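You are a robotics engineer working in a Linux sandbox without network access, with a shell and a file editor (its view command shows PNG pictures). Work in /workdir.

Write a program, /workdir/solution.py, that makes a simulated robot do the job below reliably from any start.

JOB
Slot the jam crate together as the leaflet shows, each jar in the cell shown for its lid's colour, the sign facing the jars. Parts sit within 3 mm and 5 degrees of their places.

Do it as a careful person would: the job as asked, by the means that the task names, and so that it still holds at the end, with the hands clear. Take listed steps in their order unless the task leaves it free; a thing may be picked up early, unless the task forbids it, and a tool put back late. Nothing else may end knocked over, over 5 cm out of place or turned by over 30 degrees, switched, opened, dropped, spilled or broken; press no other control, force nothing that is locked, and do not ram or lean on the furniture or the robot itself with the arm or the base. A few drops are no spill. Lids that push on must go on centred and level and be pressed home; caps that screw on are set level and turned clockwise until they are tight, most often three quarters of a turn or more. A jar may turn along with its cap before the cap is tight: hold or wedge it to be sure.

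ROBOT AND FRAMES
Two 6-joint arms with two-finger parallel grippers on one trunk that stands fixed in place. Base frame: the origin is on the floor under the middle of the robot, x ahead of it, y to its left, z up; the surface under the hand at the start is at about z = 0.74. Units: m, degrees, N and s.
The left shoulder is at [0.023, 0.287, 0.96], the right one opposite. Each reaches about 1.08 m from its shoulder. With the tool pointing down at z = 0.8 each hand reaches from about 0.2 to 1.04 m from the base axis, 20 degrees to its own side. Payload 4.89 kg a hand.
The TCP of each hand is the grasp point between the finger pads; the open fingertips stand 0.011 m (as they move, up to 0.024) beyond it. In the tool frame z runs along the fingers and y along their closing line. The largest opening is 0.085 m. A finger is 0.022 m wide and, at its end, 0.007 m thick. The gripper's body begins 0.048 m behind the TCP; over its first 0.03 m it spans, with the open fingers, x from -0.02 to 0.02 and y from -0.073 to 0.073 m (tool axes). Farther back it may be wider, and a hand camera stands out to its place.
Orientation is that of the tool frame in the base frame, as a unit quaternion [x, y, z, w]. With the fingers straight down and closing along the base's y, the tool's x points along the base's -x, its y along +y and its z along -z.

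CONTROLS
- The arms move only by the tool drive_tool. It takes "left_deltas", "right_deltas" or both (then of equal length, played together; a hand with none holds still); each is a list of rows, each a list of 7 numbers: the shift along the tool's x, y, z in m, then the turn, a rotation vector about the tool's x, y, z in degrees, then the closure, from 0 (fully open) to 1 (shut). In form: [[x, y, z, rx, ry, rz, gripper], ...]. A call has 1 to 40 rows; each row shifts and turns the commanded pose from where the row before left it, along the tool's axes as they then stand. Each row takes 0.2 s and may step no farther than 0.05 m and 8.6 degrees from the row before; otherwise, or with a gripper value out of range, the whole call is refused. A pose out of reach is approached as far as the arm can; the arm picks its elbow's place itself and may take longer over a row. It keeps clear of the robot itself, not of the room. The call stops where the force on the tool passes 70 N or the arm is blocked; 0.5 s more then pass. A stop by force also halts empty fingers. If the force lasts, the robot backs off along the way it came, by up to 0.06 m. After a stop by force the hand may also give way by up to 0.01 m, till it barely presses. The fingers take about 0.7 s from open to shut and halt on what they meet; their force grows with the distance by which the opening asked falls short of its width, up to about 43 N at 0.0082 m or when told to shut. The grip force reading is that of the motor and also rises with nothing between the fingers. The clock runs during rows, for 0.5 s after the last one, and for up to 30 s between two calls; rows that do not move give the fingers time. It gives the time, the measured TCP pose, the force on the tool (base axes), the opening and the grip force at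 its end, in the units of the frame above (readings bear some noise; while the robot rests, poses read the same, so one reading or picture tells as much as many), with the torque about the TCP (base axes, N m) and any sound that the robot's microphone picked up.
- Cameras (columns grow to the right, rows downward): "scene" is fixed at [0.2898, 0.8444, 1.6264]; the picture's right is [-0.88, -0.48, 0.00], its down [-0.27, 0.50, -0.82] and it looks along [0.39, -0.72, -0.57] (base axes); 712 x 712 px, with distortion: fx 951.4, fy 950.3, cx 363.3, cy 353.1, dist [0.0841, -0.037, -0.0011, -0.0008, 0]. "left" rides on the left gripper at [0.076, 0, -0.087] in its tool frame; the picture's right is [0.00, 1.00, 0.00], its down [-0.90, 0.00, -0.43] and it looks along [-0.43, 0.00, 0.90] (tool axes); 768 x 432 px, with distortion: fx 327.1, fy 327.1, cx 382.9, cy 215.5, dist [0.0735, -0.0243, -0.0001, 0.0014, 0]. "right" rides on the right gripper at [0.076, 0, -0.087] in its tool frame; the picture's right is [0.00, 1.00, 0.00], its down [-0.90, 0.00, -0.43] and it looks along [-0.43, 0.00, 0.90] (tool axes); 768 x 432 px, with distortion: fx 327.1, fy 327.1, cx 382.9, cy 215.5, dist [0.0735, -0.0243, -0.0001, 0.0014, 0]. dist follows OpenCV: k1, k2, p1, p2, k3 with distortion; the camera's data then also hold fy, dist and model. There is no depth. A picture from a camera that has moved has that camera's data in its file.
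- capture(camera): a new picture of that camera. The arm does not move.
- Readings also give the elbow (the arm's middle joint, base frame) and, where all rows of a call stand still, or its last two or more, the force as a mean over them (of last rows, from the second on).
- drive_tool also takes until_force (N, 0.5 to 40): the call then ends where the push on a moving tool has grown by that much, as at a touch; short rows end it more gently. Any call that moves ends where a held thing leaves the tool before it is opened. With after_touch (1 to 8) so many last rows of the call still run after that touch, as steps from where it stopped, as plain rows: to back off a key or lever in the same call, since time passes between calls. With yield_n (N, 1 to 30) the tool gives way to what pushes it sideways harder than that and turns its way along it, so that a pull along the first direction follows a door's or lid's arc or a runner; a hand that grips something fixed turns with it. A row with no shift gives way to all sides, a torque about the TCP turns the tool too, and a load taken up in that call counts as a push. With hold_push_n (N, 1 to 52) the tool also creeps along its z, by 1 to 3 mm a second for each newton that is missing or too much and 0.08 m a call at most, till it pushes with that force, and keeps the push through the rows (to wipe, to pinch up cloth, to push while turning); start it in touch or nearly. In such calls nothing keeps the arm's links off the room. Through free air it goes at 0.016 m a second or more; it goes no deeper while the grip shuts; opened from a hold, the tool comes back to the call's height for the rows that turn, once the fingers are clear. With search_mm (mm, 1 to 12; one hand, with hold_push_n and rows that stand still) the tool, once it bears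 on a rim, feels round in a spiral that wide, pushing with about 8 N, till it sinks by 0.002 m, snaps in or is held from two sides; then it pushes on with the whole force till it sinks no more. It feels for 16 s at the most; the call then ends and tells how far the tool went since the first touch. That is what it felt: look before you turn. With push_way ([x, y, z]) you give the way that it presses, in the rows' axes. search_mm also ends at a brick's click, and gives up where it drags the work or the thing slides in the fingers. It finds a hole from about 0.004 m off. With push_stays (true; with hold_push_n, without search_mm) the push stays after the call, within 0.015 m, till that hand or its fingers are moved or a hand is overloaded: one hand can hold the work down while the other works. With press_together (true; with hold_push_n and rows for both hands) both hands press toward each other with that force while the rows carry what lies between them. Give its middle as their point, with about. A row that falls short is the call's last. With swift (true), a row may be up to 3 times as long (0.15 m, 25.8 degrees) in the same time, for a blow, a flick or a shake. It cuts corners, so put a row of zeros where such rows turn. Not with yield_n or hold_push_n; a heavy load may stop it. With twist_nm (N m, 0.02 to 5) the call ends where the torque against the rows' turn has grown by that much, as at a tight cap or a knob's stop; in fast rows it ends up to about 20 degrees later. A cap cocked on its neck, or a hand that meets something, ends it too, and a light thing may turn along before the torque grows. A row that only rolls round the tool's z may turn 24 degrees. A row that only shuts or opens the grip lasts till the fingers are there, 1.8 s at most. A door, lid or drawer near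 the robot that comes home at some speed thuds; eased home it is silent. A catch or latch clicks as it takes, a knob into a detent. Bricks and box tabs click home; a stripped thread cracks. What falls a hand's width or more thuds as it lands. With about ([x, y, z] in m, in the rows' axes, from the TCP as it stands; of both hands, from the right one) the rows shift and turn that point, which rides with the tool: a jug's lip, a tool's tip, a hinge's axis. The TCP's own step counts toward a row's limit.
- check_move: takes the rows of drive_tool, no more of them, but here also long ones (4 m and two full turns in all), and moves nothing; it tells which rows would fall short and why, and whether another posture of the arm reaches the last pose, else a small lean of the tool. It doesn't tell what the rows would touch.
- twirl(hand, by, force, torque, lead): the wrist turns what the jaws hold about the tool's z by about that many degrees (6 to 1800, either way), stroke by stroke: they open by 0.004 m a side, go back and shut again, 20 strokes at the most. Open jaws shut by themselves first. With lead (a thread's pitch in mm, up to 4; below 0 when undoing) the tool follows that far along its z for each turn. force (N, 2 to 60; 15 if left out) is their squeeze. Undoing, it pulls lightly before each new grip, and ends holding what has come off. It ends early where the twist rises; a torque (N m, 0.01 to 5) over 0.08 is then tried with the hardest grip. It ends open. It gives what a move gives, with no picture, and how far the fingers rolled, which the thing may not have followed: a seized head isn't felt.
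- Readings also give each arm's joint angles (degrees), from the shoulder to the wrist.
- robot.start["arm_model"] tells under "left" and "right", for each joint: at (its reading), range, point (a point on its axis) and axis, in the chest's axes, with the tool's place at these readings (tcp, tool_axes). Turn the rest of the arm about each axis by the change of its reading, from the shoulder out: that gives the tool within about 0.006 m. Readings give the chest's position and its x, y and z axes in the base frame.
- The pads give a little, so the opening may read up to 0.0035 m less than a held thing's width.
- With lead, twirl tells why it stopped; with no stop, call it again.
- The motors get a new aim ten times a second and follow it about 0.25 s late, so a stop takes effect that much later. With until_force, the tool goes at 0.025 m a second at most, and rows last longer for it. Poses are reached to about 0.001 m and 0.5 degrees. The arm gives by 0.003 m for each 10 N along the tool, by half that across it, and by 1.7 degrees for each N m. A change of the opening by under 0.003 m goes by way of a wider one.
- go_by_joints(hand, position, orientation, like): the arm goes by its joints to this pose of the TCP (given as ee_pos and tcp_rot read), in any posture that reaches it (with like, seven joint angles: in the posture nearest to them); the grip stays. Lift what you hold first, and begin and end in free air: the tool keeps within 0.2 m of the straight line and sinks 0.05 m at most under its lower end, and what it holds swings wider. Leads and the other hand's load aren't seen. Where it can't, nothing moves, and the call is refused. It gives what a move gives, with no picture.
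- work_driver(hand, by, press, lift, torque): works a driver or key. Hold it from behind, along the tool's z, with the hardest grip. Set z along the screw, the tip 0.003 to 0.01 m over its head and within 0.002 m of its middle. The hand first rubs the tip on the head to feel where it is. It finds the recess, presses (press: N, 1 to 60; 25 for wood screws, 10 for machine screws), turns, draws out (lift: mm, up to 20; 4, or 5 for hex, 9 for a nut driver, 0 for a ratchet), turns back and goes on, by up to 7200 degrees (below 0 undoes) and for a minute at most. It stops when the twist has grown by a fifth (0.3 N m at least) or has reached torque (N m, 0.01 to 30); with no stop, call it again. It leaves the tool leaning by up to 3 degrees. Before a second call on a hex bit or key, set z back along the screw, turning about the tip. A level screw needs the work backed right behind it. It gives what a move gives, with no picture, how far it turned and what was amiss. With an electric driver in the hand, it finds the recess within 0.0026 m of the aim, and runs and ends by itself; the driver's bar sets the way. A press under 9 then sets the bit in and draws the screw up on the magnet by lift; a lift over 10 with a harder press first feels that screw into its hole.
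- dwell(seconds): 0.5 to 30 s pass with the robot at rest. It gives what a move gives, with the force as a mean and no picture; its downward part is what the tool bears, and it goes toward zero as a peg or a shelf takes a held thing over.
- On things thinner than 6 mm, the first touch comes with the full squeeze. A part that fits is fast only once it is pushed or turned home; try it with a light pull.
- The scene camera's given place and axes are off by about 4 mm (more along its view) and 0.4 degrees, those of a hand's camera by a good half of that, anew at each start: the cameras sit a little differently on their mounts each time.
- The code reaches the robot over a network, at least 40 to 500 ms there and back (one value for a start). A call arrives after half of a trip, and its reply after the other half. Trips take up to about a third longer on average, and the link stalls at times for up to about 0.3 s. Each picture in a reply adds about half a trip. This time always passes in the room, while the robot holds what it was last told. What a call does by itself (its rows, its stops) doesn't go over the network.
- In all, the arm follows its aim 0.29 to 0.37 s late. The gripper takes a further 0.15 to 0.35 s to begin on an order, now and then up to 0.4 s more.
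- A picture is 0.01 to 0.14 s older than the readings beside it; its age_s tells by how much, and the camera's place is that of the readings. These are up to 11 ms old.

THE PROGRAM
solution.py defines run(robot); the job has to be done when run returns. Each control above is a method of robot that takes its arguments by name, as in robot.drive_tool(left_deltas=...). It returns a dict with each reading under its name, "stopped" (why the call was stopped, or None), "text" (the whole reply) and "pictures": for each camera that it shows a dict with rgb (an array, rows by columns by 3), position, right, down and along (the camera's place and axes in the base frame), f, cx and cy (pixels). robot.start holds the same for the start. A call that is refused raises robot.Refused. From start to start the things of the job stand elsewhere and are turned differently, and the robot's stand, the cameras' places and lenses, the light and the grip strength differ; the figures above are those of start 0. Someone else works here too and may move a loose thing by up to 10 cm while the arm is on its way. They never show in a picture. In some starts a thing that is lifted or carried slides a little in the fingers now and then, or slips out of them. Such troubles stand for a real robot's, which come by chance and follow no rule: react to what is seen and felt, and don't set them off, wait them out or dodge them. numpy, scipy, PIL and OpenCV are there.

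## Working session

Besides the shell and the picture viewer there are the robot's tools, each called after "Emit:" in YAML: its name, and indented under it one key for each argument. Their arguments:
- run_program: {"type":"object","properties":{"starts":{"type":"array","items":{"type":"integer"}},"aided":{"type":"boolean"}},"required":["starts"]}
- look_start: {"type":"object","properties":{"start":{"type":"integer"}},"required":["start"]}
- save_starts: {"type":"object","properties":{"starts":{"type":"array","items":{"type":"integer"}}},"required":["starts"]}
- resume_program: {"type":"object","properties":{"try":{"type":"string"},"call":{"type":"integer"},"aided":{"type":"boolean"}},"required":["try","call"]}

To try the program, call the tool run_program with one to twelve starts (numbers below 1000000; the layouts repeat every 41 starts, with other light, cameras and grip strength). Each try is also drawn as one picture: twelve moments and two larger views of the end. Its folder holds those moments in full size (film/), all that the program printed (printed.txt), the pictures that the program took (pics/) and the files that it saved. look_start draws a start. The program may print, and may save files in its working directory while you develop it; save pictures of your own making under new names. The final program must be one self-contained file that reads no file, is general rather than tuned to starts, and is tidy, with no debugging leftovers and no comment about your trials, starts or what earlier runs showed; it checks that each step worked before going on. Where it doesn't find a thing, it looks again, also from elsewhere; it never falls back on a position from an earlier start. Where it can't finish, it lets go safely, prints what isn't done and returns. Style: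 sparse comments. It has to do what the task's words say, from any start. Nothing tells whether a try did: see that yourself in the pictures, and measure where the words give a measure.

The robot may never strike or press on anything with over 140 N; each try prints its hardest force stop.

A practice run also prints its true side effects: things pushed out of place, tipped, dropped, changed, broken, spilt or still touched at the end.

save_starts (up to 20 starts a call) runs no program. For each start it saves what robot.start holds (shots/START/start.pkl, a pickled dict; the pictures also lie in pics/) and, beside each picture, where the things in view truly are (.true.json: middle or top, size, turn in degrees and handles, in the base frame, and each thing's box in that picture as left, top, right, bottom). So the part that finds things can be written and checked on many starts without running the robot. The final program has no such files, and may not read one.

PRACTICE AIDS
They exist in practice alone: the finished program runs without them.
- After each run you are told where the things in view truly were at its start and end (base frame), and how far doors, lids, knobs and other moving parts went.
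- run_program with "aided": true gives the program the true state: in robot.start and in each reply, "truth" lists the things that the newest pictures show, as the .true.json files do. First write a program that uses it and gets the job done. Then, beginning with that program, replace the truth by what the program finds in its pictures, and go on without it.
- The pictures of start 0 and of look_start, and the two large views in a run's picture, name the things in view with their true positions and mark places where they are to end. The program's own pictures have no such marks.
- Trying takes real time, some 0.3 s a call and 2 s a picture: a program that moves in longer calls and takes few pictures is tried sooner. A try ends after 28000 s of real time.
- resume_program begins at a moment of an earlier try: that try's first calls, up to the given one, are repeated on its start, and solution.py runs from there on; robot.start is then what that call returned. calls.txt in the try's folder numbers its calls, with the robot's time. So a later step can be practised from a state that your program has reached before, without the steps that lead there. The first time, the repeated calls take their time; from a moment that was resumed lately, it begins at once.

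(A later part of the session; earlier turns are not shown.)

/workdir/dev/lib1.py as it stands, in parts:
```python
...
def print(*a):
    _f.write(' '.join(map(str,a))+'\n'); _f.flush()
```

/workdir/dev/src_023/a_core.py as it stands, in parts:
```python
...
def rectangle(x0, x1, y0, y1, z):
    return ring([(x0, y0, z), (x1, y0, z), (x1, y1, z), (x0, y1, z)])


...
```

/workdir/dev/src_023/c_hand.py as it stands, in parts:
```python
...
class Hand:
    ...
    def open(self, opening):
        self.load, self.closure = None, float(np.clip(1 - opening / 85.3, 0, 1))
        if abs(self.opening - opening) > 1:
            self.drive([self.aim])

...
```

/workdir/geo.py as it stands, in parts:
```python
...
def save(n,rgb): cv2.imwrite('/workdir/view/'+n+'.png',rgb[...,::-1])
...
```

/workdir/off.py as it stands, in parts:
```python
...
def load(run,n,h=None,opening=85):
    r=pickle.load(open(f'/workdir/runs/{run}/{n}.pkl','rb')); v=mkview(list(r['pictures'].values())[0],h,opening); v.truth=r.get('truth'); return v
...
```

```bash
cd /workdir && cat > /tmp/lst.py <<'E'
import sys,glob,json,os
d=sys.argv[1]
calls={int(l.split()[0]):l.split() for l in open(d+'/calls.txt') if l.strip() and l.split()[0].isdigit()}
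out=[]
for f in sorted(glob.glob(d+'/pics/*.json')):
    b=os.path.basename(f)
    if 'true' in b: continue
    j=json.load(open(f)); n=int(b[:3])
    out.append("%s t=%s p=%s a=%s"%(b[:-5],calls.get(n-1,['','0'])[1],[round(x*1000) for x in j['position']],[round(x,2) for x in j['along']]))
print("\n".join(out))
E
python3 /tmp/lst.py runs/025_start91
```

```text
000_left t=0 p=[334, 602, 1156] a=[0.43, -0.0, -0.9]
000_right t=0 p=[306, -625, 1122] a=[0.43, -0.0, -0.9]
000_scene t=0 p=[459, -780, 1760] a=[0.3, 0.59, -0.75]
004_left t=6.6 p=[624, 300, 1217] a=[0.43, 0.0, -0.9]
006_left t=9.3 p=[645, 50, 1218] a=[0.43, 0.0, -0.9]
009_left t=30.4 p=[726, 6, 1042] a=[-0.05, -0.16, -0.99]
011_left t=34.9 p=[762, 115, 938] a=[-0.2, -0.63, -0.75]
014_left t=39.9 p=[625, 76, 947] a=[0.53, -0.39, -0.75]
016_left t=41.9 p=[663, -66, 954] a=[0.37, 0.41, -0.83]
019_left t=51.1 p=[723, 1, 953] a=[0.11, 0.12, -0.99]
022_left t=53.2 p=[848, 296, 1049] a=[0.05, 0.16, -0.99]
024_right t=58.2 p=[626, -329, 1218] a=[0.43, -0.0, -0.9]
027_right t=79.2 p=[745, -400, 1217] a=[0.43, -0.0, -0.9]
030_right t=86.4 p=[664, -80, 1219] a=[0.43, -0.0, -0.9]
034_right t=93.0 p=[725, 4, 1043] a=[0.11, -0.12, -0.99]
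037_right t=116.0 p=[666, 70, 953] a=[0.37, -0.41, -0.83]
040_right t=119.8 p=[628, -72, 947] a=[0.53, 0.39, -0.75]
042_right t=122.9 p=[764, -112, 938] a=[-0.21, 0.63, -0.75]
045_right t=135.2 p=[729, -2, 953] a=[-0.05, 0.16, -0.99]
049_left t=142.3 p=[723, 223, 927] a=[0.0, 0.43, -0.9]
061_left t=159.6 p=[644, 80, 912] a=[0.43, 0.04, -0.9]
062_right t=160.9 p=[786, -195, 1026] a=[0.3, 0.61, -0.73]
064_left t=164.8 p=[640, 80, 894] a=[0.45, 0.04, -0.89]
065_right t=166.7 p=[786, -195, 1026] a=[0.3, 0.61, -0.73]
072_left t=184.7 p=[637, 91, 930] a=[0.45, 0.05, -0.89]
073_right t=185.0 p=[786, -195, 1026] a=[0.3, 0.61, -0.73]
077_left t=193.0 p=[734, 224, 925] a=[0.0, 0.43, -0.91]
087_left t=207.9 p=[662, -117, 911] a=[0.43, 0.04, -0.9]
088_right t=213.2 p=[803, -392, 1025] a=[0.3, 0.61, -0.73]
090_left t=213.6 p=[662, -116, 884] a=[0.43, 0.04, -0.9]
091_right t=215.8 p=[803, -392, 1025] a=[0.3, 0.61, -0.73]
098_left t=225.9 p=[662, -105, 923] a=[0.43, 0.04, -0.9]
099_right t=226.0 p=[803, -391, 1025] a=[0.3, 0.61, -0.73]
102_left t=231.8 p=[769, 224, 924] a=[0.01, 0.43, -0.9]
110_left t=252.8 p=[657, -50, 912] a=[0.42, 0.04, -0.91]
111_right t=252.9 p=[803, -391, 1025] a=[0.3, 0.61, -0.73]
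113_left t=254.6 p=[658, -50, 886] a=[0.42, 0.04, -0.91]
114_right t=254.7 p=[803, -391, 1025] a=[0.3, 0.61, -0.73]
121_left t=264.7 p=[656, -40, 922] a=[0.42, 0.04, -0.91]
122_right t=265.0 p=[803, -391, 1025] a=[0.3, 0.61, -0.73]
125_left t=275.9 p=[804, 224, 925] a=[0.01, 0.43, -0.9]
135_left t=291.0 p=[649, 15, 911] a=[0.43, 0.04, -0.9]
136_right t=295.3 p=[791, -260, 1025] a=[0.3, 0.61, -0.73]
138_left t=298.2 p=[650, 15, 903] a=[0.43, 0.04, -0.9]
139_right t=298.3 p=[791, -260, 1025] a=[0.3, 0.61, -0.73]
145_left t=308.6 p=[648, 27, 940] a=[0.43, 0.04, -0.9]
146_right t=310.5 p=[791, -260, 1025] a=[0.3, 0.61, -0.73]
151_left t=323.3 p=[952, 247, 1024] a=[0.0, 0.27, -0.96]
158_left t=337.5 p=[698, 241, 1023] a=[-0.0, 0.27, -0.96]
160_left t=337.9 p=[698, 241, 997] a=[-0.0, 0.27, -0.96]
165_left t=346.9 p=[698, 252, 1027] a=[0.0, 0.27, -0.96]
169_left t=355.8 p=[914, 222, 921] a=[0.0, 0.43, -0.9]
177_left t=370.6 p=[734, -74, 947] a=[-0.04, 0.43, -0.9]
178_right t=372.3 p=[440, -88, 1026] a=[0.38, 0.57, -0.73]
180_left t=372.7 p=[735, -76, 922] a=[-0.04, 0.43, -0.9]
181_right t=375.1 p=[440, -88, 1026] a=[0.38, 0.57, -0.73]
187_left t=385.4 p=[736, -74, 929] a=[-0.04, 0.43, -0.9]
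189_right t=390.3 p=[440, -88, 1026] a=[0.38, 0.57, -0.73]
192_left t=393.1 p=[842, 224, 920] a=[0.0, 0.43, -0.9]
199_left t=407.1 p=[669, -80, 947] a=[-0.04, 0.42, -0.9]
200_right t=407.4 p=[440, -88, 1026] a=[0.38, 0.57, -0.73]
202_left t=411.3 p=[670, -82, 921] a=[-0.04, 0.42, -0.9]
203_right t=413.3 p=[440, -88, 1026] a=[0.38, 0.57, -0.73]
209_left t=430.1 p=[670, -80, 930] a=[-0.04, 0.42, -0.9]
210_right t=430.2 p=[440, -88, 1026] a=[0.38, 0.57, -0.73]
214_left t=444.4 p=[877, 225, 914] a=[-0.0, 0.43, -0.9]
220_left t=458.3 p=[800, -69, 940] a=[-0.04, 0.42, -0.91]
221_right t=460.8 p=[440, -88, 1026] a=[0.38, 0.57, -0.73]
223_left t=463.0 p=[801, -69, 914] a=[-0.04, 0.42, -0.91]
224_right t=464.3 p=[440, -88, 1026] a=[0.38, 0.57, -0.73]
231_left t=481.4 p=[800, -68, 923] a=[-0.04, 0.42, -0.9]
232_right t=482.8 p=[440, -88, 1026] a=[0.38, 0.57, -0.73]
238_left t=492.0 p=[728, -3, 1134] a=[-0.02, 0.16, -0.99]
241_left t=497.6 p=[528, 1, 1076] a=[0.66, 0.0, -0.75]
243_left t=503.6 p=[679, -146, 1100] a=[0.17, 0.53, -0.83]
245_left t=507.1 p=[856, -2, 1111] a=[-0.46, 0.1, -0.88]
248_left t=512.9 p=[725, 180, 1088] a=[0.14, -0.55, -0.83]
253_right t=518.5 p=[616, -367, 961] a=[0.41, -0.12, -0.91]
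256_right t=523.5 p=[617, -367, 910] a=[0.41, -0.12, -0.91]
260_right t=536.2 p=[684, 42, 978] a=[0.4, 0.16, -0.9]
266_right t=554.4 p=[686, 44, 977] a=[0.4, 0.15, -0.9]
269_right t=575.7 p=[749, -248, 968] a=[0.43, -0.0, -0.9]
272_right t=585.9 p=[749, -248, 917] a=[0.43, 0.0, -0.9]
276_right t=591.5 p=[691, -23, 975] a=[0.41, 0.15, -0.9]
282_right t=611.2 p=[692, -22, 976] a=[0.41, 0.15, -0.9]
285_right t=618.3 p=[932, -370, 890] a=[0.87, -0.01, -0.49]
288_right t=622.8 p=[962, -372, 846] a=[0.88, 0.0, -0.48]
297_right t=661.0 p=[991, -271, 1135] a=[-0.15, -0.07, -0.99]
299_right t=668.4 p=[787, -274, 1076] a=[0.67, -0.0, -0.75]
301_right t=669.7 p=[930, -433, 1094] a=[0.13, 0.57, -0.81]
303_right t=675.7 p=[990, -273, 1135] a=[-0.16, 0.03, -0.99]
305_right t=677.5 p=[951, -128, 1103] a=[-0.05, -0.37, -0.93]
310_right t=685.7 p=[915, -327, 922] a=[0.73, -0.0, -0.68]
313_right t=689.4 p=[933, -327, 876] a=[0.73, 0.0, -0.69]
319_right t=705.7 p=[1004, -356, 1132] a=[-0.02, -0.01, -1.0]
322_right t=710.3 p=[844, -328, 1077] a=[0.66, 0.0, -0.75]
324_right t=711.4 p=[1008, -503, 1089] a=[-0.02, 0.57, -0.82]
326_right t=713.9 p=[1005, -390, 1128] a=[-0.03, 0.25, -0.97]
328_right t=717.4 p=[992, -170, 1097] a=[-0.0, -0.37, -0.93]
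333_right t=729.7 p=[903, -382, 923] a=[0.7, -0.19, -0.69]
336_right t=733.0 p=[921, -386, 876] a=[0.7, -0.19, -0.69]
340_right t=741.0 p=[666, -100, 945] a=[0.67, 0.25, -0.7]
345_right t=748.0 p=[646, -108, 941] a=[0.68, 0.25, -0.69]
349_right t=757.5 p=[737, -365, 967] a=[0.44, 0.01, -0.9]
352_right t=768.0 p=[740, -365, 918] a=[0.43, 0.0, -0.9]
356_right t=775.2 p=[629, 19, 977] a=[0.35, 0.25, -0.9]
361_right t=807.4 p=[628, 20, 976] a=[0.35, 0.25, -0.9]
364_right t=810.9 p=[642, -203, 962] a=[0.42, -0.01, -0.91]
367_right t=820.6 p=[642, -206, 912] a=[0.42, 0.0, -0.91]
372_right t=829.6 p=[626, -28, 978] a=[0.4, 0.15, -0.9]
377_right t=836.3 p=[626, -28, 978] a=[0.4, 0.15, -0.9]
380_right t=841.9 p=[861, -453, 960] a=[0.49, 0.05, -0.87]
383_right t=853.2 p=[864, -445, 909] a=[0.49, 0.05, -0.87]
392_right t=867.7 p=[874, -380, 1135] a=[-0.02, -0.16, -0.99]
394_right t=870.6 p=[674, -383, 1076] a=[0.66, -0.0, -0.75]
396_right t=871.0 p=[852, -582, 1077] a=[0.07, 0.66, -0.75]
398_right t=873.7 p=[971, -427, 1119] a=[-0.4, 0.18, -0.9]
400_right t=879.9 p=[898, -175, 1069] a=[-0.21, -0.53, -0.82]
405_right t=895.0 p=[858, -463, 964] a=[0.41, 0.13, -0.9]
408_right t=897.0 p=[860, -449, 917] a=[0.4, 0.13, -0.91]
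412_right t=913.5 p=[632, -95, 976] a=[0.4, 0.16, -0.9]
417_right t=922.5 p=[632, -94, 978] a=[0.4, 0.15, -0.91]
420_left t=928.5 p=[698, 377, 1011] a=[-0.0, -0.43, -0.9]
430_left t=950.8 p=[826, 86, 998] a=[0.04, -0.43, -0.9]
431_right t=950.9 p=[535, -79, 1112] a=[0.38, 0.57, -0.73]
433_left t=957.5 p=[826, 86, 971] a=[0.04, -0.43, -0.9]
434_right t=964.4 p=[535, -79, 1112] a=[0.38, 0.57, -0.73]
440_left t=977.5 p=[814, 86, 1010] a=[0.04, -0.43, -0.9]
441_right t=983.9 p=[534, -79, 1112] a=[0.38, 0.57, -0.73]
447_left t=0 p=[743, 7, 1135] a=[-0.08, -0.15, -0.99]
449_left t=0 p=[572, -3, 1094] a=[0.57, -0.05, -0.82]
451_left t=0 p=[719, -166, 1094] a=[0.0, 0.58, -0.82]
454_left t=0 p=[834, -9, 1123] a=[-0.32, 0.16, -0.93]
456_left t=0 p=[741, 182, 1088] a=[0.13, -0.55, -0.82]
460_right t=0 p=[697, -87, 973] a=[0.39, 0.13, -0.91]
463_right t=0 p=[699, -90, 923] a=[0.39, 0.15, -0.91]
467_right t=0 p=[700, -88, 978] a=[0.39, 0.15, -0.91]
472_right t=0 p=[699, -87, 979] a=[0.4, 0.15, -0.91]
478_left t=0 p=[774, -56, 1134] a=[-0.14, -0.1, -0.99]
480_left t=0 p=[600, -66, 1094] a=[0.58, -0.05, -0.82]
482_left t=0 p=[734, -184, 1111] a=[0.04, 0.47, -0.88]
484_left t=0 p=[860, -33, 1121] a=[-0.36, 0.03, -0.93]
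487_left t=0 p=[757, 111, 1092] a=[0.11, -0.57, -0.81]
```

```bash
cd /workdir && cat > /tmp/mont.py <<'E'
import sys
from PIL import Image, ImageDraw
d,out=sys.argv[1:3]; names=sys.argv[3:]
W,H=512,288; cols=3
rows=(len(names)+cols-1)//cols
M=Image.new('RGB',(W*cols,H*rows))
for i,n in enumerate(names):
    im=Image.open(f'{d}/pics/{n}.png').convert('RGB').resize((W,H))
    dr=ImageDraw.Draw(im); dr.rectangle((0,0,90,14),fill=(0,0,0)); dr.text((2,1),n,fill=(255,255,0))
    M.paste(im,((i%cols)*W,(i//cols)*H))
M.save(out)
E
python3 /tmp/mont.py runs/025_start91 /tmp/m91.png 285_right 288_right 297_right 310_right 313_right 319_right 333_right 380_right 383_right 392_right 405_right 447_left 460_right 472_right 478_left
for s in 023_start83 023_start84 024_start89 025_start90 025_start95; do echo == $s; python3 /tmp/lst.py runs/$s | awk '{print $1,$2,$3,$4,$5}' | tr '\n' ';' | sed 's/_left/L/g; s/_right/R/g; s/ p=/ /g; s/, /,/g'; echo; done
```

```text
== 023_start83
000L t=0 [466,322,1116];000R t=0 [457,-172,1081];000_scene t=0 [621,642,1622];004L t=7.8 [624,300,1216];006L t=11.3 [643,50,1217];009L t=34.7 [834,80,1043];011L t=39.8 [844,196,937];014L t=45.3 [719,126,947];017L t=54.2 [753,-12,938];019L t=58.9 [831,74,952];022L t=62.0 [798,387,1048];024R t=68.0 [625,-329,1218];027R t=104.9 [744,-399,1219];030R t=113.0 [663,-79,1218];034R t=121.4 [790,42,1038];037R t=149.4 [743,117,949];039R t=151.4 [736,6,947];042R t=158.1 [843,-22,949];045R t=175.7 [804,56,950];049L t=179.6 [678,308,925];060L t=202.5 [762,166,911];061R t=202.8 [833,-124,1026];063L t=207.3 [762,166,884];064R t=208.9 [833,-124,1026];072L t=235.2 [744,180,923];073R t=235.9 [833,-124,1026];077L t=245.3 [716,313,924];087L t=263.4 [744,-30,912];088R t=269.4 [815,-320,1026];091L t=273.1 [744,-32,886];092R t=273.4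 [815,-320,1026];098L t=285.4 [745,-19,923];100R t=286.4 [815,-320,1026];103L t=292.9 [749,313,925];110L t=322.9 [742,34,911];111R t=323.2 [815,-320,1026];113L t=326.5 [744,34,884];114R t=326.9 [815,-320,1026];121L t=339.1 [744,46,924];122R t=339.8 [815,-320,1026];126L t=356.7 [788,315,924];135L t=374.3 [744,99,912];136R t=379.1 [815,-188,1026];139L t=383.0 [744,100,886];140R t=385.2 [815,-188,1026];146L t=397.0 [744,112,924];147R t=402.4 [815,-188,1026];152L t=412.0 [932,323,1011];159L t=428.1 [678,309,1014];161L t=431.3 [678,308,989];166L t=440.9 [679,307,1018];169L t=448.8 [895,321,921];177L t=466.2 [821,3,948];178R t=468.1 [532,-9,1023];181L t=471.8 [821,3,921];182R t=475.3 [532,-9,1023];188L t=489.1 [821,4,930];189R t=489.4 [532,-9,1023];193L t=493.2 [822,317,923];199L t=509.1 [754,3,948];200R t=509.8 [532,-9,1023];202L t=514.0 [754,3,944];203R t=516.0 [532,-9,1023];210L t=537.5 [755,3,954];211R t=541.0 [532,-9,1023];214L t=544.7 [859,318,914];221L t=568.5 [888,4,940];222R t=571.1 [532,-9,1023];224L t=579.3 [887,3,937];225R t=579.6 [532,-9,1023];231L t=592.2 [886,2,945];232R t=597.5 [532,-9,1023];239L t=611.0 [819,77,1136];241L t=613.0 [621,80,1077];243L t=619.5 [799,-90,1094];245L t=621.8 [910,105,1123];248L t=628.7 [802,272,1082];252R t=635.8 [741,-181,934];255R t=643.8 [759,-181,885];260R t=654.3 [761,92,946];265R t=664.6 [743,84,942];268R t=675.7 [712,-82,937];271R t=688.9 [703,-69,889];276R t=695.1 [785,12,957];281R t=728.2 [775,2,956];284R t=732.7 [757,-360,937];287R t=743.4 [768,-366,890];292R t=754.5 [757,-10,957];297R t=762.3 [744,-16,954];300R t=771.7 [922,-301,893];305R t=782.2 [1029,-308,1134];308R t=789.5 [897,-315,1091];310R t=791.2 [1017,-481,1084];312R t=794.3 [1027,-308,1134];314R t=798.3 [1000,-174,1107];318R t=812.2 [954,-302,850];321R t=816.0 [990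,-295,814];325R t=826.5 [673,81,881];330R t=846.0 [637,58,860];333R t=853.3 [654,-147,969];337R t=857.6 [653,-146,917];341R t=865.6 [723,44,978];346R t=879.9 [723,43,978];349R t=886.0 [888,-390,951];352R t=893.1 [894,-390,900];357R t=907.5 [709,-31,967];362R t=922.6 [705,-32,967];365L t=926.2 [675,388,1032];375L t=942.1 [927,59,1024];376R t=943.2 [625,-7,1113];378L t=950.6 [927,58,999];379R t=955.2 [625,-7,1113];392L t=0 [914,84,1029];393R t=0 [625,-7,1113];399L t=0 [916,213,948];406L t=0 [926,188,948];407R t=0 [626,-9,1113];409L t=0 [927,187,927];410R t=0 [626,-9,1113];416L t=0 [915,214,956];417R t=0 [626,-9,1113];424L t=0 [836,83,1135];426L t=0 [664,73,1094];428L t=0 [812,-89,1094];430L t=0 [924,106,1122];432L t=0 [818,271,1080];
== 023_start84
000L t=0 [635,375,1107];000R t=0 [504,-196,1093];000_scene t=0 [512,-70,1845];004L t=7.4 [624,299,1217];006L t=11.2 [644,49,1216];009L t=34.5 [807,129,1042];011L t=40.0 [819,243,938];014L t=45.6 [694,177,946];017L t=54.7 [728,38,937];019L t=59.5 [805,123,952];022L t=62.8 [797,397,1049];024R t=69.0 [626,-332,1218];027R t=102.1 [746,-401,1217];030R t=110.4 [665,-82,1218];034R t=119.2 [764,89,1037];037R t=147.9 [716,163,948];040R t=153.0 [711,52,947];042R t=156.8 [818,24,949];045R t=174.8 [779,102,948];049L t=179.1 [672,325,925];060L t=202.0 [738,215,911];061R t=202.5 [810,-78,1025];063L t=207.1 [737,216,885];064R t=208.9 [810,-78,1025];072L t=235.7 [729,216,922];073R t=236.5 [810,-78,1025];077L t=246.2 [708,324,925];087L t=264.9 [724,7,914];088R t=270.6 [796,-285,1026];091L t=274.6 [726,6,886];092R t=275.0 [796,-285,1026];099L t=287.9 [726,16,923];100R t=288.7 [796,-285,1026];103L t=297.6 [742,324,924];110L t=327.9 [728,72,912];111R t=328.3 [796,-286,1026];113L t=331.8 [728,72,884];114R t=332.2 [796,-285,1026];121L t=345.1 [728,84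,922];122R t=345.9 [796,-285,1026];126L t=363.1 [780,325,925];135L t=381.7 [728,139,912];136R t=386.5 [799,-153,1026];139L t=390.5 [731,139,886];140R t=392.9 [799,-152,1026];146L t=405.2 [731,149,924];147R t=410.4 [799,-152,1026];152L t=420.6 [923,324,1012];159L t=437.5 [672,325,1013];161L t=441.0 [672,323,986];166L t=450.8 [673,323,1016];169L t=458.6 [888,323,922];177L t=477.4 [802,40,949];178R t=479.4 [512,26,1026];181L t=483.5 [802,39,922];182R t=486.9 [512,26,1026];188L t=501.5 [801,40,930];189R t=506.6 [512,26,1026];193L t=516.8 [815,325,918];199L t=531.6 [734,41,947];200R t=533.6 [512,26,1026];202L t=534.9 [737,41,920];203R t=538.4 [512,26,1026];210L t=557.3 [735,40,930];211R t=562.1 [512,26,1026];214L t=567.4 [852,324,915];223L t=594.6 [867,37,940];224R t=597.1 [583,23,1026];226L t=607.4 [869,37,914];227R t=607.7 [583,23,1026];234L t=624.2 [868,37,921];235R t=624.6 [583,23,1026];241L t=638.1 [803,112,1134];243L t=640.2 [604,117,1076];246L t=649.1 [756,-30,1101];248L t=651.7 [896,124,1122];250L t=654.9 [785,309,1080];254R t=662.2 [718,-380,922];258R t=670.6 [734,-384,878];262R t=680.1 [743,126,944];267R t=689.0 [727,118,942];270R t=693.5 [653,-139,928];274R t=703.7 [674,-136,885];278R t=710.0 [744,62,945];283R t=717.8 [725,52,941];286R t=728.6 [546,-65,937];290R t=738.0 [557,-59,889];294R t=747.5 [740,24,957];299R t=755.2 [728,22,954];302R t=764.0 [755,3,964];305R t=772.4 [760,4,916];310R t=781.6 [760,5,970];315R t=790.6 [755,4,970];318R t=798.7 [766,-157,931];321R t=807.4 [785,-153,885];325R t=816.6 [679,128,945];331R t=837.9 [662,120,942];334R t=845.8 [591,-336,962];337R t=849.8 [590,-338,912];341R t=858.8 [705,78,980];346R t=866.1 [704,78,980];350R t=877.4 [814,-308,969];353R t=883.9 [815,-308,919];357R t=894.9 [705,13,978];362R t=0 [704,13,978];366L t=0 [674,379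,1031];375L t=0 [909,71,1020];376R t=0 [611,23,1111];378L t=0 [908,71,995];379R t=0 [611,23,1111];386L t=0 [898,90,1028];387R t=0 [611,23,1111];393L t=0 [815,112,1136];395L t=0 [617,116,1076];397L t=0 [794,-55,1093];399L t=0 [906,139,1122];401L t=0 [800,306,1082];
== 024_start89
000L t=0 [492,275,1160];000R t=0 [470,-280,1067];000_scene t=0 [448,713,1966];004L t=7.0 [624,299,1218];006L t=10.6 [644,50,1219];009L t=33.9 [802,56,1043];011L t=39.6 [830,139,952];014L t=45.3 [689,102,946];017L t=53.9 [722,-36,938];019L t=58.6 [800,50,952];022L t=61.7 [800,345,1048];024R t=67.5 [625,-331,1219];027R t=89.1 [743,-400,1216];030R t=97.0 [664,-80,1217];034R t=105.6 [756,17,1036];037R t=125.9 [707,122,937];040R t=130.9 [703,-21,946];043R t=141.2 [840,-62,938];045R t=152.4 [805,49,953];049L t=156.6 [674,274,925];060L t=178.6 [733,145,911];061R t=180.4 [813,-151,1025];063L t=185.0 [733,143,885];064R t=187.2 [813,-151,1025];071L t=208.7 [734,155,922];072R t=209.4 [813,-151,1025];076L t=219.5 [710,275,925];087L t=243.8 [722,-53,912];088R t=244.3 [802,-349,1025];090L t=247.8 [723,-54,886];091R t=248.3 [802,-349,1025];098L t=263.1 [723,-42,922];099R t=265.7 [802,-349,1025];103L t=270.8 [746,275,926];110L t=285.9 [728,12,912];111R t=290.9 [803,-349,1025];113L t=301.7 [727,12,887];114R t=302.1 [803,-349,1025];125L t=320.9 [728,20,923];126R t=321.3 [803,-349,1025];130L t=336.1 [783,274,923];139L t=353.1 [731,74,909];140R t=354.7 [811,-220,1022];142L t=360.8 [732,75,885];143R t=362.7 [811,-219,1022];152L t=382.9 [734,86,923];153R t=388.3 [811,-219,1022];158L t=393.6 [926,274,1012];165L t=410.4 [675,276,1013];167L t=416.7 [674,274,987];172L t=425.6 [675,274,1017];176L t=435.0 [891,273,922];184L t=452.0 [801,-25,949];185R t=452.8 [515,-41,1026];187L t=459.1 [802,-26,922];188R t=459.5 [515,-42,1026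];195L t=474.2 [801,-27,930];196R t=477.1 [515,-41,1026];199L t=480.2 [820,274,920];206L t=498.7 [735,-22,949];207R t=499.9 [515,-42,1026];209L t=507.8 [734,-23,921];210R t=510.4 [515,-42,1026];216L t=527.3 [736,-23,930];217R t=527.7 [515,-41,1026];221L t=545.2 [854,274,913];227L t=557.2 [867,-31,941];228R t=558.9 [515,-41,1026];230L t=567.1 [867,-30,916];231R t=568.8 [515,-41,1026];238L t=584.0 [867,-30,923];239R t=585.5 [515,-42,1026];246L t=600.3 [806,46,1134];248L t=607.0 [607,51,1077];250L t=609.4 [783,-118,1093];252L t=614.9 [895,75,1123];254L t=616.8 [788,242,1082];259R t=630.5 [684,-411,937];262R t=637.8 [697,-414,890];266R t=643.9 [753,70,956];272R t=653.8 [741,62,956];275R t=658.5 [725,-179,947];278R t=666.8 [737,-175,896];282R t=675.1 [749,3,956];288R t=684.5 [736,-3,958];291R t=693.9 [556,-210,960];294R t=702.5 [555,-212,912];298R t=708.3 [766,-52,979];304R t=721.3 [765,-52,979];307R t=728.6 [765,-33,976];310R t=733.0 [762,-35,924];314R t=739.0 [759,-34,979];319R t=749.3 [760,-33,979];323R t=758.1 [797,-339,968];326R t=762.6 [800,-338,919];330R t=770.6 [707,84,978];335R t=779.9 [705,82,985];339R t=790.5 [644,-146,969];342R t=799.4 [643,-144,919];346R t=805.8 [703,17,978];351R t=827.5 [702,17,976];354R t=831.4 [701,22,974];357R t=834.5 [700,20,924];362R t=849.3 [703,19,977];367R t=859.2 [703,18,979];370R t=863.4 [654,-244,968];373R t=873.4 [657,-244,919];377R t=885.8 [691,-29,977];383R t=904.9 [693,-28,978];386L t=0 [675,353,1032];395L t=0 [911,22,1025];397R t=0 [610,-45,1112];399L t=0 [910,23,998];400R t=0 [610,-45,1112];411L t=0 [898,51,1029];412R t=0 [610,-45,1112];419L t=0 [817,43,1134];421L t=0 [619,49,1077];423L t=0 [762,-112,1094];425L t=0 [907,74,1124];427L t=0 [802,239,1082];
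== 025_start90
000L t=0 [441,219,1138];000R t=0 [617,-371,1143];000_scene t=0 [319,648,1971];004L t=6.5 [624,300,1217];006L t=9.5 [644,50,1218];009L t=30.7 [819,41,1037];011L t=35.6 [859,118,948];014L t=40.7 [759,69,946];016L t=43.6 [789,-39,948];019L t=52.9 [841,42,948];022L t=55.1 [849,297,1048];024R t=60.5 [624,-328,1218];027R t=87.5 [745,-399,1218];030R t=94.7 [664,-79,1218];034R t=103.2 [799,9,1034];037R t=130.0 [788,72,949];039R t=131.2 [757,-35,947];043R t=137.6 [878,-87,949];045R t=139.9 [834,-1,949];049R t=145.7 [640,-107,962];053R t=151.7 [640,-105,912];058R t=160.8 [608,-148,927];063R t=177.4 [608,-150,967];067L t=180.4 [725,226,926];080L t=205.7 [793,100,911];081R t=207.1 [854,-173,1038];083L t=214.3 [794,100,884];084R t=220.1 [854,-173,1038];092L t=232.7 [734,133,923];093R t=235.1 [854,-173,1038];097L t=238.7 [745,201,916];106L t=257.3 [729,-80,903];107R t=257.6 [823,-363,1025];110L t=260.3 [728,-79,878];111R t=261.7 [823,-363,1025];117L t=270.9 [718,-67,914];118R t=273.1 [823,-363,1025];122L t=282.4 [782,223,924];129L t=301.3 [740,-14,912];130R t=303.7 [823,-363,1025];132L t=304.1 [740,-12,886];133R t=305.6 [823,-363,1025];139L t=315.3 [739,0,923];140R t=321.2 [823,-363,1025];144L t=330.4 [819,223,926];153L t=349.3 [738,53,912];154R t=351.4 [816,-231,1024];157L t=355.3 [737,54,886];158R t=358.5 [816,-231,1024];164L t=370.8 [738,66,924];165R t=376.0 [816,-231,1024];170L t=379.3 [961,303,1032];177L t=393.9 [710,277,1038];179L t=399.1 [709,278,1013];184L t=406.6 [709,304,1036];187L t=411.9 [925,224,921];195L t=428.7 [816,-41,946];196R t=428.8 [524,-51,1023];199L t=434.7 [816,-40,921];200R t=434.8 [524,-51,1023];206L t=446.6 [816,-40,930];207R t=446.9 [524,-51,1023];211L t=451.4 [855,223,921];217L t=464.6 [751,-43,947];218R t=467.4 [524,-51,1023];220L t=470.3 [750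,-43,921];221R t=475.5 [524,-51,1023];228L t=493.2 [750,-43,929];229R t=493.2 [524,-51,1023];232L t=507.8 [891,224,914];239L t=520.4 [882,-38,942];240R t=521.8 [524,-51,1023];242L t=530.3 [882,-38,915];243R t=531.6 [524,-51,1023];249L t=545.9 [883,-38,923];250R t=546.0 [524,-51,1023];257L t=560.5 [813,30,1136];259L t=566.7 [613,35,1076];261L t=569.9 [756,-126,1093];263L t=571.7 [901,62,1122];266L t=574.8 [795,226,1080];270R t=581.0 [856,-477,944];273R t=585.0 [864,-480,890];278R t=595.4 [759,51,957];283R t=601.8 [748,43,955];286R t=608.6 [677,-348,945];289R t=614.9 [691,-348,898];294R t=623.1 [760,-14,958];299R t=629.2 [751,-22,956];302R t=633.0 [758,12,965];305R t=640.5 [761,13,913];309R t=648.6 [762,14,968];315R t=658.3 [756,11,968];318R t=662.8 [734,-183,965];321R t=665.4 [736,-183,918];325R t=675.1 [776,-50,978];330R t=713.4 [776,-50,977];334R t=722.6 [599,-224,958];336R t=724.1 [599,-224,958];339R t=732.1 [600,-226,907];343R t=735.5 [704,81,976];348R t=743.2 [703,84,973];351R t=747.3 [609,-150,962];357R t=761.1 [677,-129,1137];359R t=762.3 [482,-129,1079];361R t=765.0 [680,-307,1092];363R t=768.7 [852,-124,1094];365R t=774.8 [704,80,1071];369R t=784.3 [658,-208,962];372R t=792.6 [656,-208,911];376R t=798.0 [715,-4,978];381R t=818.1 [716,-5,978];384R t=820.9 [706,16,974];388R t=826.2 [708,16,924];392R t=831.9 [707,14,978];397R t=842.0 [708,14,979];400R t=849.5 [874,-374,951];403R t=855.1 [879,-377,903];407R t=862.3 [677,-61,945];413R t=0 [659,-68,942];416L t=0 [711,300,1031];425L t=0 [920,19,1025];426R t=0 [618,-47,1112];428L t=0 [920,17,1000];429R t=0 [618,-47,1112];436L t=0 [908,44,1028];437R t=0 [618,-47,1112];443L t=0 [827,31,1135];445L t=0 [627,35,1077];447L t=0 [770,-125,1094];449L t=0 [908,79,1122];451L t=0 [810,226,1081];
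== 025_start95
000L t=0 [552,186,1124];000R t=0 [607,-402,1097];000_scene t=0 [-66,1504,2198];004L t=6.8 [623,301,1217];006L t=10.2 [644,50,1217];009L t=32.5 [836,-33,1036];011L t=37.9 [892,34,948];014L t=43.7 [784,7,946];017L t=51.9 [773,-123,932];019L t=56.4 [834,-62,946];022L t=59.3 [851,227,1048];024R t=69.8 [624,-330,1219];027R t=86.5 [744,-401,1216];031R t=94.5 [663,-82,1218];034R t=102.5 [832,-91,1036];036R t=120.7 [805,21,938];039R t=128.5 [771,-118,946];042R t=134.1 [896,-186,938];044R t=140.3 [884,-69,952];048R t=145.4 [590,-119,958];052R t=154.4 [594,-121,910];057R t=162.5 [607,-332,925];063R t=181.6 [605,-330,965];067L t=185.5 [724,329,916];080L t=215.9 [781,33,905];081R t=217.5 [902,-283,1005];083L t=225.0 [782,33,877];084R t=230.9 [902,-283,1005];092L t=245.3 [672,29,914];093R t=248.1 [902,-283,1005];097L t=252.4 [745,346,897];107L t=274.9 [699,-156,886];108R t=277.0 [870,-448,1024];110L t=287.8 [699,-157,861];111R t=288.0 [870,-448,1024];118L t=306.9 [682,-172,896];119R t=307.2 [870,-448,1024];123L t=331.8 [781,316,932];136L t=359.4 [788,-84,1135];138L t=362.6 [587,-80,1076];140L t=369.7 [726,-192,1112];143L t=380.2 [847,-36,1127];145L t=381.0 [769,112,1081];149L t=386.2 [703,-107,914];159L t=406.3 [631,72,1040];160R t=409.0 [676,-149,1109];162R t=412.7 [675,-108,1065];174R t=442.8 [747,-109,911];175L t=444.3 [732,206,1024];177R t=446.5 [747,-109,884];178L t=447.2 [732,206,1024];184R t=463.9 [747,-98,922];185L t=465.7 [732,206,1024];189L t=475.5 [817,307,925];199L t=499.4 [703,-24,913];200R t=500.9 [814,-306,1047];202L t=505.4 [704,-23,885];203R t=507.6 [814,-306,1047];209L t=521.6 [706,-35,924];210R t=522.2 [814,-306,1047];215L t=537.4 [961,236,1032];221L t=546.4 [710,205,1039];223L t=550.9 [709,207,1014];229L t=562.4 [709,234,1036];233L t=574.3 [924,307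,922];241L t=588.6 [775,18,948];242R t=591.4 [497,-149,1024];244L t=595.1 [776,17,922];245R t=599.9 [497,-149,1024];252L t=613.9 [775,18,930];253R t=616.5 [497,-149,1024];256L t=620.2 [854,306,921];262L t=637.5 [710,8,946];263R t=637.7 [497,-149,1024];266L t=652.9 [710,10,920];267R t=653.2 [497,-149,1024];273L t=669.4 [711,8,930];274R t=674.5 [497,-149,1024];277L t=679.0 [888,330,905];284L t=697.3 [838,42,933];285R t=698.9 [497,-149,1024];287L t=701.2 [838,42,907];288R t=703.3 [497,-149,1024];294L t=715.4 [836,52,917];295R t=717.0 [497,-149,1024];302L t=734.8 [790,-54,1136];304L t=740.0 [616,-61,1094];306L t=741.6 [749,-180,1112];308L t=744.6 [854,-24,1128];311L t=752.9 [810,135,1081];315R t=761.6 [852,-399,964];318R t=765.8 [854,-399,917];322R t=772.5 [740,-18,976];328R t=783.9 [738,-18,977];331R t=792.4 [612,-455,957];334R t=798.3 [612,-460,911];338R t=803.0 [750,-85,979];344R t=819.4 [751,-83,978];347R t=823.3 [852,-305,957];350R t=830.4 [857,-307,908];354R t=837.3 [743,-134,968];359R t=852.7 [734,-133,966];362R t=856.4 [642,-245,959];365R t=863.4 [642,-245,910];370R t=876.3 [675,-30,977];375R t=889.0 [676,-28,977];378R t=892.6 [605,-331,960];381R t=898.1 [605,-333,911];385R t=910.5 [684,-94,978];391R t=924.0 [683,-94,978];394R t=927.2 [901,-539,932];397R t=934.9 [915,-543,888];401R t=948.7 [665,-144,957];406R t=962.5 [651,-146,954];410L t=0 [711,362,956];419L t=0 [875,67,951];420R t=0 [590,-133,1111];422L t=0 [874,66,924];423R t=0 [590,-133,1111];438L t=0 [856,92,948];439R t=0 [590,-133,1111];445L t=0 [803,-54,1136];447L t=0 [630,-60,1094];449L t=0 [737,-169,1111];452L t=0 [859,-12,1128];454L t=0 [782,136,1081];
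```

View /tmp/m91.png

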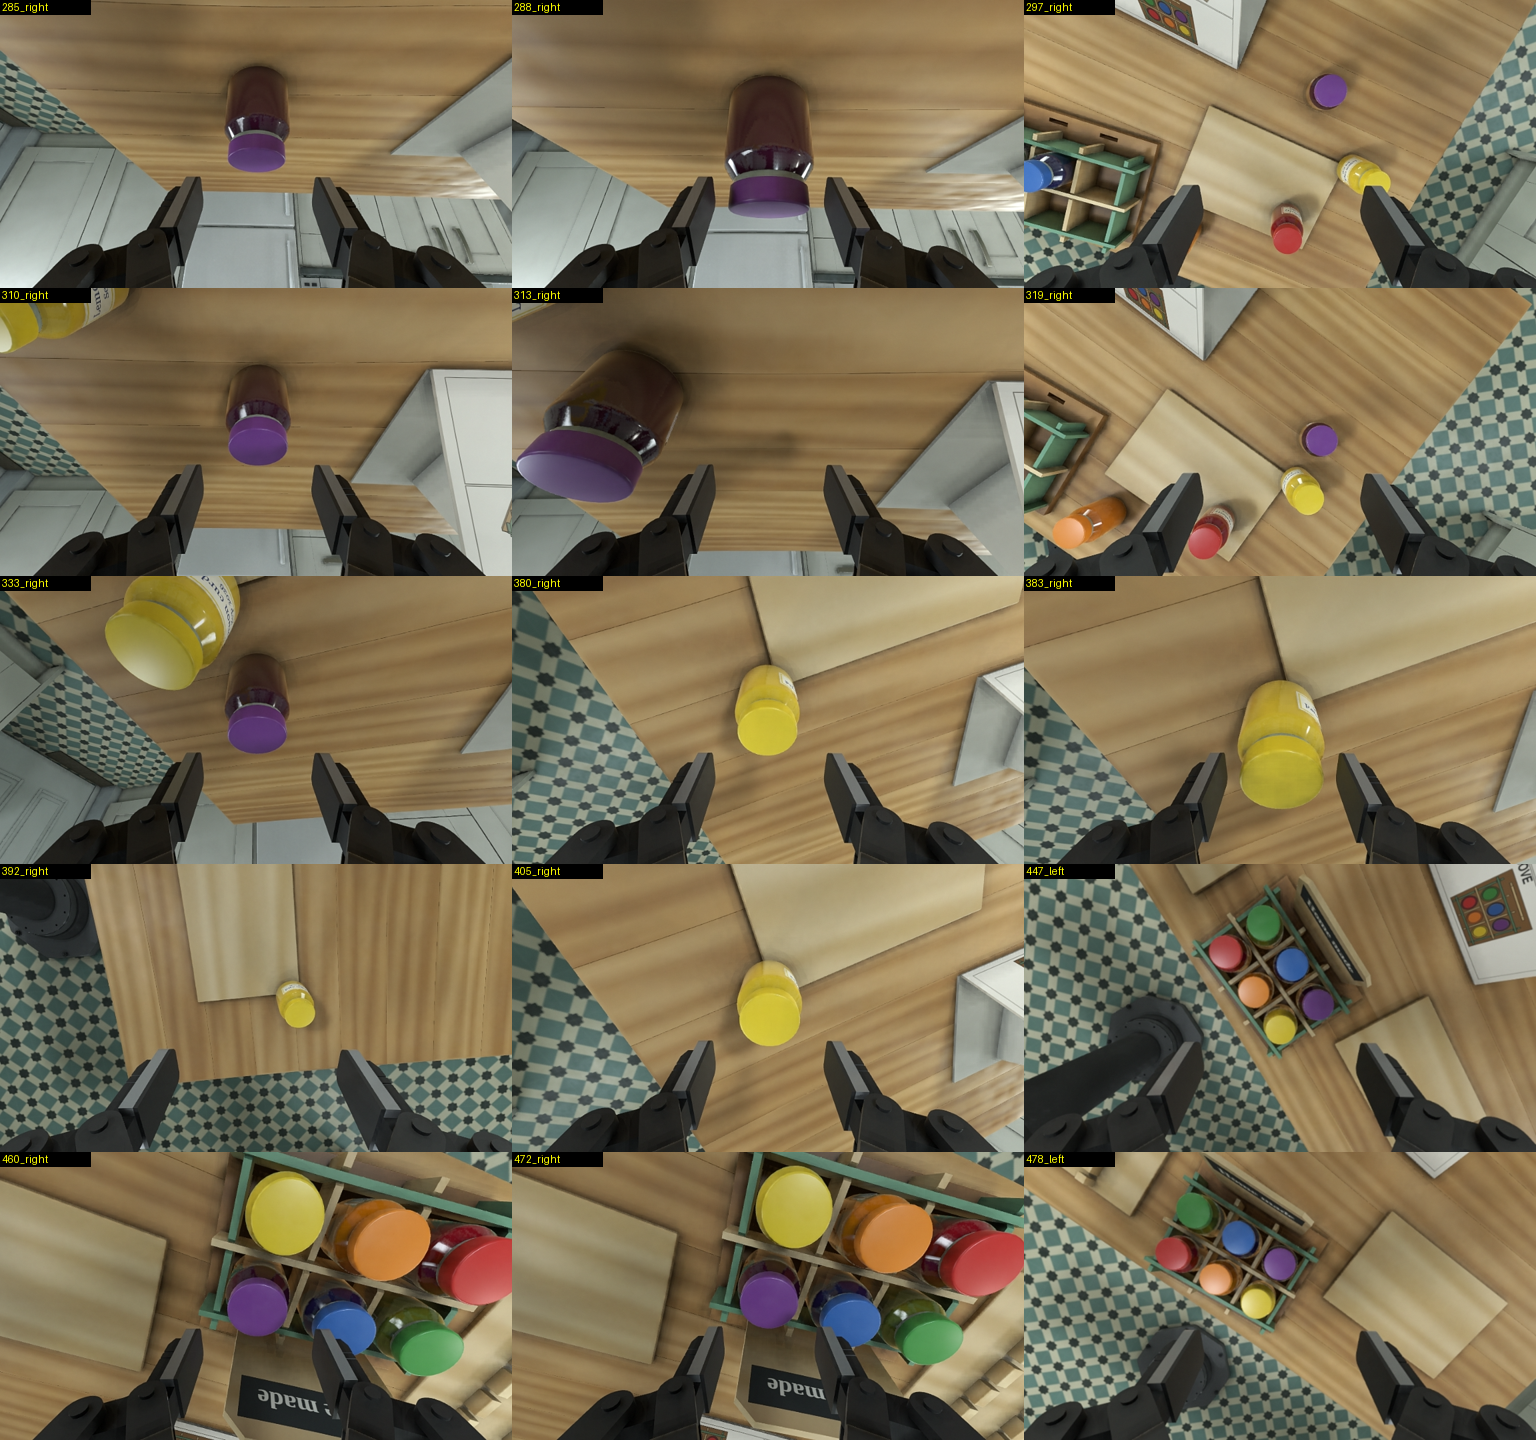

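```bash
cd /workdir && cat > /tmp/mont2.py <<'E'
import sys
from PIL import Image, ImageDraw
out=sys.argv[1]; names=sys.argv[2:]
W,H=512,288; cols=3
rows=(len(names)+cols-1)//cols
M=Image.new('RGB',(W*cols,H*rows))
for i,n in enumerate(names):
    d,p=n.split(':')
    im=Image.open(f'runs/{d}/pics/{p}.png').convert('RGB').resize((W,H))
    dr=ImageDraw.Draw(im); dr.rectangle((0,0,170,14),fill=(0,0,0)); dr.text((2,1),n,fill=(255,255,0))
    M.paste(im,((i%cols)*W,(i//cols)*H))
M.save(out)
E
python3 /tmp/mont2.py /tmp/m2.png 023_start83:300_right 023_start83:305_right 023_start83:318_right 023_start83:392_left 023_start83:393_right 023_start83:417_right 025_start90:351_right 025_start90:357_right 025_start90:369_right 025_start95:123_left 025_start95:136_left 025_start95:145_left 025_start95:149_left 025_start95:160_right 025_start95:184_right
sed -n 1514,1570p solution.py
for s in 023_start82 023_start85 024_start86 024_start87 024_start88 025_start93; do echo == $s; python3 /tmp/lst.py runs/$s | awk '{print $1,$3,$4,$5}' | tail -52 | tr '\n' ';' | sed 's/_left/L/g; s/_right/R/g; s/ p=/ /g; s/, /,/g'; echo; done
```

```text
    def lift(self, hand, pull):
        """Draws the load up with at most pull newtons, rocking it where it jams."""
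        part, start = hand.load, hand.aim
        foot, rise = hand.at @ hand.hold @ shift(z=9 - part.depth), shift(z=12 if part.kind == "jar" else 24)
        for rock in (0, 2.5, -2.5):
            if rock:
                hand.move(foot @ turn(x=rock) @ inverse(foot) @ start, 8)
            if not hand.move(rise @ hand.aim, 4, until_force=pull):
                return
        hand.move(start, 8)
        self.let_go(hand)
        raise Setback(f"the {part.name} is stuck")

    def let_go(self, hand):
        hand.load.lost = True
        hand.open(wide(hand.width))
        hand.move(hand.aim @ shift(z=-60), 12)

    def drag(self, hand, holder):
        """Slides a holder to the stand chosen for it, by the panel that the hand holds in it."""
        start, way = hand.at, (self.stands.get(holder, holder.at) - holder.at)[:3, 3]
        if np.linalg.norm(way) > 8:
            hand.move(shift(*way) @ hand.aim, 5, until_force=20)
        change = shift(*(hand.at - start)[:2, 3])
        self.shove(holder, change @ holder.at)
        return change

    def hand_over(self, giver, holder, seats):
        """Passes a panel to the other hand, in a grip that gets it further."""
        taker, part = self.other(giver), giver.load
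        grips, things, options = self.grips[part.kind], self.things(part, *self.hands), []
        theirs, own = gripper(wide(6)), gripper(wide(giver.width))
        for grip, cost in zip(grips.poses[grips.costs < FAIR], grips.costs):
            points = apply(giver.hold @ grip @ shift(z=np.array([0, -25, -50, -90])), theirs[:, :3])
            if (np.linalg.norm(points[..., None, :] - own[:, :3], axis=-1) - own[:, 3] - theirs[:, 3:]).min() > 7:
                direct = best_goal(taker, grip, 6.0, frame(holder) @ seats, things)[0] if cost < FIRM else np.inf
                resting = best_goal(taker, grip, 6.0, self.rack.at @ self.rests(part)[1], things)[0]
                options.append((cost + min(direct, resting + 60, 200), grip))
                if len(options) == 60:
                    break
        for _, grip in sorted(options, key=lambda o: o[0]):
            at = meeting(giver, taker, grip)
            if at is not None:
                break
        else:
            raise Setback(f"the {part.name} cannot be handed over")
        self.retire(taker)
        giver.travel(at @ inverse(giver.hold), self.things())
        taker.open(wide(6))
        taker.travel(part.at @ grip @ shift(z=-110), self.things())
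        self.check_hold(giver, [giver.look(), taker.look()])
        self.grasp(taker, part, grip, 6.0)
        giver.open(wide(giver.width))
        giver.move(giver.aim @ shift(z=-90), 12)
        self.retire(giver)

    def put_down(self, hand):
== 023_start82
202L [745,15,921];203R [424,-167,1025];210L [746,16,930];211R [424,-167,1025];214L [854,275,913];221L [624,-32,940];222R [424,-167,1025];224L [623,-32,914];225R [424,-167,1025];234L [625,-32,923];235R [424,-167,1025];241L [717,-77,1136];244L [543,-86,1092];246L [656,-241,1093];248L [806,-72,1123];250L [713,98,1090];255R [808,-51,948];258R [817,-47,900];262R [575,-60,966];268R [568,-63,967];271R [900,-366,923];274R [923,-363,877];278R [580,-128,946];284R [560,-136,940];287R [602,-482,961];290R [606,-476,910];294R [638,-177,977];300R [637,-177,975];303R [562,-351,962];306R [556,-353,911];310R [646,-33,978];316R [646,-32,979];319R [719,-479,968];322R [719,-479,918];326R [673,-92,977];331R [672,-94,975];335R [878,-557,951];338R [889,-560,901];342R [686,-158,967];347R [679,-161,968];350L [672,122,1014];360L [587,-44,998];361R [338,-200,1112];363L [585,-45,972];364R [338,-200,1112];370L [598,-44,1010];371R [338,-200,1112];378L [704,-83,1135];380L [530,-91,1093];382L [647,-177,1118];384L [832,-24,1105];386L [700,95,1090];
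== 023_start85
214L [669,-55,929];215R [752,-292,1026];219L [884,274,913];225L [679,77,940];226R [752,-292,1025];228L [679,77,914];229R [752,-292,1025];236L [677,79,923];237R [752,-292,1025];243L [748,3,1135];246L [551,6,1077];248L [729,-163,1092];250L [843,13,1122];252L [750,184,1089];257R [939,-333,886];260R [969,-326,846];264R [706,-19,916];270R [672,-35,900];273R [723,-410,945];275R [734,-436,960];278R [736,-436,910];282R [682,5,978];288R [683,7,977];291R [787,-216,967];294R [788,-214,918];298R [616,11,977];304R [615,11,977];307R [645,-332,961];310R [643,-332,910];314R [743,-66,977];320R [743,-64,978];323R [839,-5,892];326R [866,11,847];330R [635,-81,917];335R [604,-98,902];339R [821,-391,947];341R [843,-409,965];344R [843,-398,916];348R [613,-56,978];353R [611,-56,976];357L [704,426,1011];366L [682,118,998];367R [760,-202,1112];369L [681,118,973];370R [760,-202,1112];377L [681,105,1011];378R [760,-202,1112];384L [749,16,1135];386L [552,19,1077];388L [704,-127,1101];390L [843,7,1124];392L [750,198,1089];
== 024_start86
205L [706,71,922];206R [471,-103,1025];213L [707,71,930];214R [471,-103,1025];217L [853,326,912];224L [836,46,941];225R [471,-103,1025];227L [835,46,913];228R [471,-103,1025];234L [834,47,923];235R [471,-103,1025];242L [761,-12,1136];244L [588,-21,1095];247L [735,-183,1095];249L [849,-9,1123];251L [756,163,1089];256R [589,-298,959];259R [590,-302,910];263R [730,17,976];268R [732,18,977];272R [587,-414,948];275R [596,-421,899];279R [720,-47,978];285R [720,-46,978];288R [603,-215,958];291R [608,-212,910];295R [704,-92,977];300R [704,-92,976];304R [700,-278,969];307R [702,-278,919];311R [668,31,978];316R [668,30,978];320R [730,-416,969];323R [734,-417,918];327R [656,-35,977];332R [657,-33,977];336R [839,-522,960];339R [844,-527,909];343R [642,-99,976];348R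 [642,-100,976];352L [675,254,1030];361L [857,-59,1026];362R [563,-122,1111];364L [858,-57,998];365R [563,-122,1111];372L [852,-29,1028];373R [563,-122,1111];379L [769,-23,1133];381L [571,-17,1075];383L [713,-179,1093];385L [861,8,1122];389L [758,151,1093];
== 024_start87
207L [856,-64,936];208R [517,-72,1025];214L [858,-51,942];215R [517,-72,1025];219L [856,222,915];225L [723,-45,941];226R [517,-72,1025];228L [724,-46,915];229R [517,-72,1025];236L [723,-45,923];237R [517,-72,1025];243L [806,8,1134];246L [608,11,1077];248L [751,-149,1094];250L [896,38,1123];252L [788,202,1079];257R [823,-358,967];260R [827,-356,918];264R [728,48,978];270R [726,48,978];273R [616,-469,957];276R [620,-471,910];280R [709,-15,977];286R [707,-16,977];289R [572,-278,955];292R [578,-275,910];296R [682,-60,975];302R [682,-62,981];305R [818,-528,945];308R [812,-517,897];312R [786,-1,958];318R [776,-13,956];321R [560,-166,960];324R [560,-165,911];328R [764,-16,977];334R [765,-16,976];337R [721,-295,969];340R [720,-292,917];344R [746,-78,976];349R [747,-79,976];353L [674,227,1010];362L [726,114,997];363R [428,-48,1108];365L [725,111,979];366R [428,-48,1108];377L [734,109,1015];378R [428,-48,1108];384L [796,17,1134];386L [624,8,1093];389L [738,-146,1093];391L [883,40,1123];394L [780,184,1095];
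== 024_start88
207R [452,-123,1023];213L [706,57,931];214R [452,-123,1023];218L [854,324,912];227L [831,20,939];228R [521,-141,1026];230L [831,19,914];231R [521,-141,1026];237L [832,18,922];238R [521,-141,1026];245L [750,-30,1136];247L [578,-40,1093];249L [690,-195,1094];252L [840,-27,1124];254L [747,144,1088];258R [766,-468,946];261R [784,-509,966];264R [784,-496,916];268R [730,-17,977];273R [729,-16,977];277R [697,-369,968];280R [698,-369,918];284R [703,-60,974];289R [705,-61,977];293R [911,-385,915];296R [928,-387,876];300R [652,-131,944];305R [636,-138,940];309R [739,-272,967];312R [739,-273,918];316R [666,3,977];321R [667,3,975];324R [567,-252,959];328R [567,-249,911];332R [642,-42,979];337R [642,-43,978];340R [589,-355,961];343R [590,-356,911];348R [623,-104,977];353R [622,-105,977];356L [676,249,1032];366L [842,-83,1026];367R [549,-148,1112];369L [842,-84,1001];370R [549,-148,1112];376L [839,-53,1030];377R [549,-148,1112];383L [760,-44,1137];385L [563,-42,1078];388L [704,-200,1093];390L [854,-32,1125];393L [748,130,1095];
== 025_start93
201L [713,67,921];202R [480,-108,1025];208L [715,67,930];209R [480,-108,1025];213L [857,328,913];219L [846,47,941];220R [480,-108,1025];222L [846,46,915];223R [480,-108,1025];230L [845,46,924];231R [480,-108,1025];237L [772,-16,1136];240L [602,-24,1095];242L [712,-178,1094];244L [862,-13,1124];247L [756,150,1094];252R [587,-396,953];255R [590,-412,905];259R [738,14,972];265R [734,18,973];268R [860,-247,958];271R [858,-249,908];275R [730,-54,978];281R [731,-53,975];284R [551,-245,958];287R [547,-233,908];291R [720,-118,975];297R [717,-119,975];300R [746,-216,969];303R [739,-218,914];307R [675,22,978];312R [666,18,973];316R [644,-218,967];319R [644,-220,919];323R [664,-45,977];328R [664,-43,977];331R [717,-511,963];335R [718,-501,915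];339R [657,-108,978];344R [657,-108,978];347L [676,253,1031];357L [872,-54,1024];358R [575,-121,1113];360L [872,-55,997];361R [575,-121,1113];367L [864,-25,1028];368R [574,-121,1113];375L [781,-24,1137];377L [581,-21,1076];379L [724,-182,1094];381L [871,6,1122];384L [768,150,1094];
```

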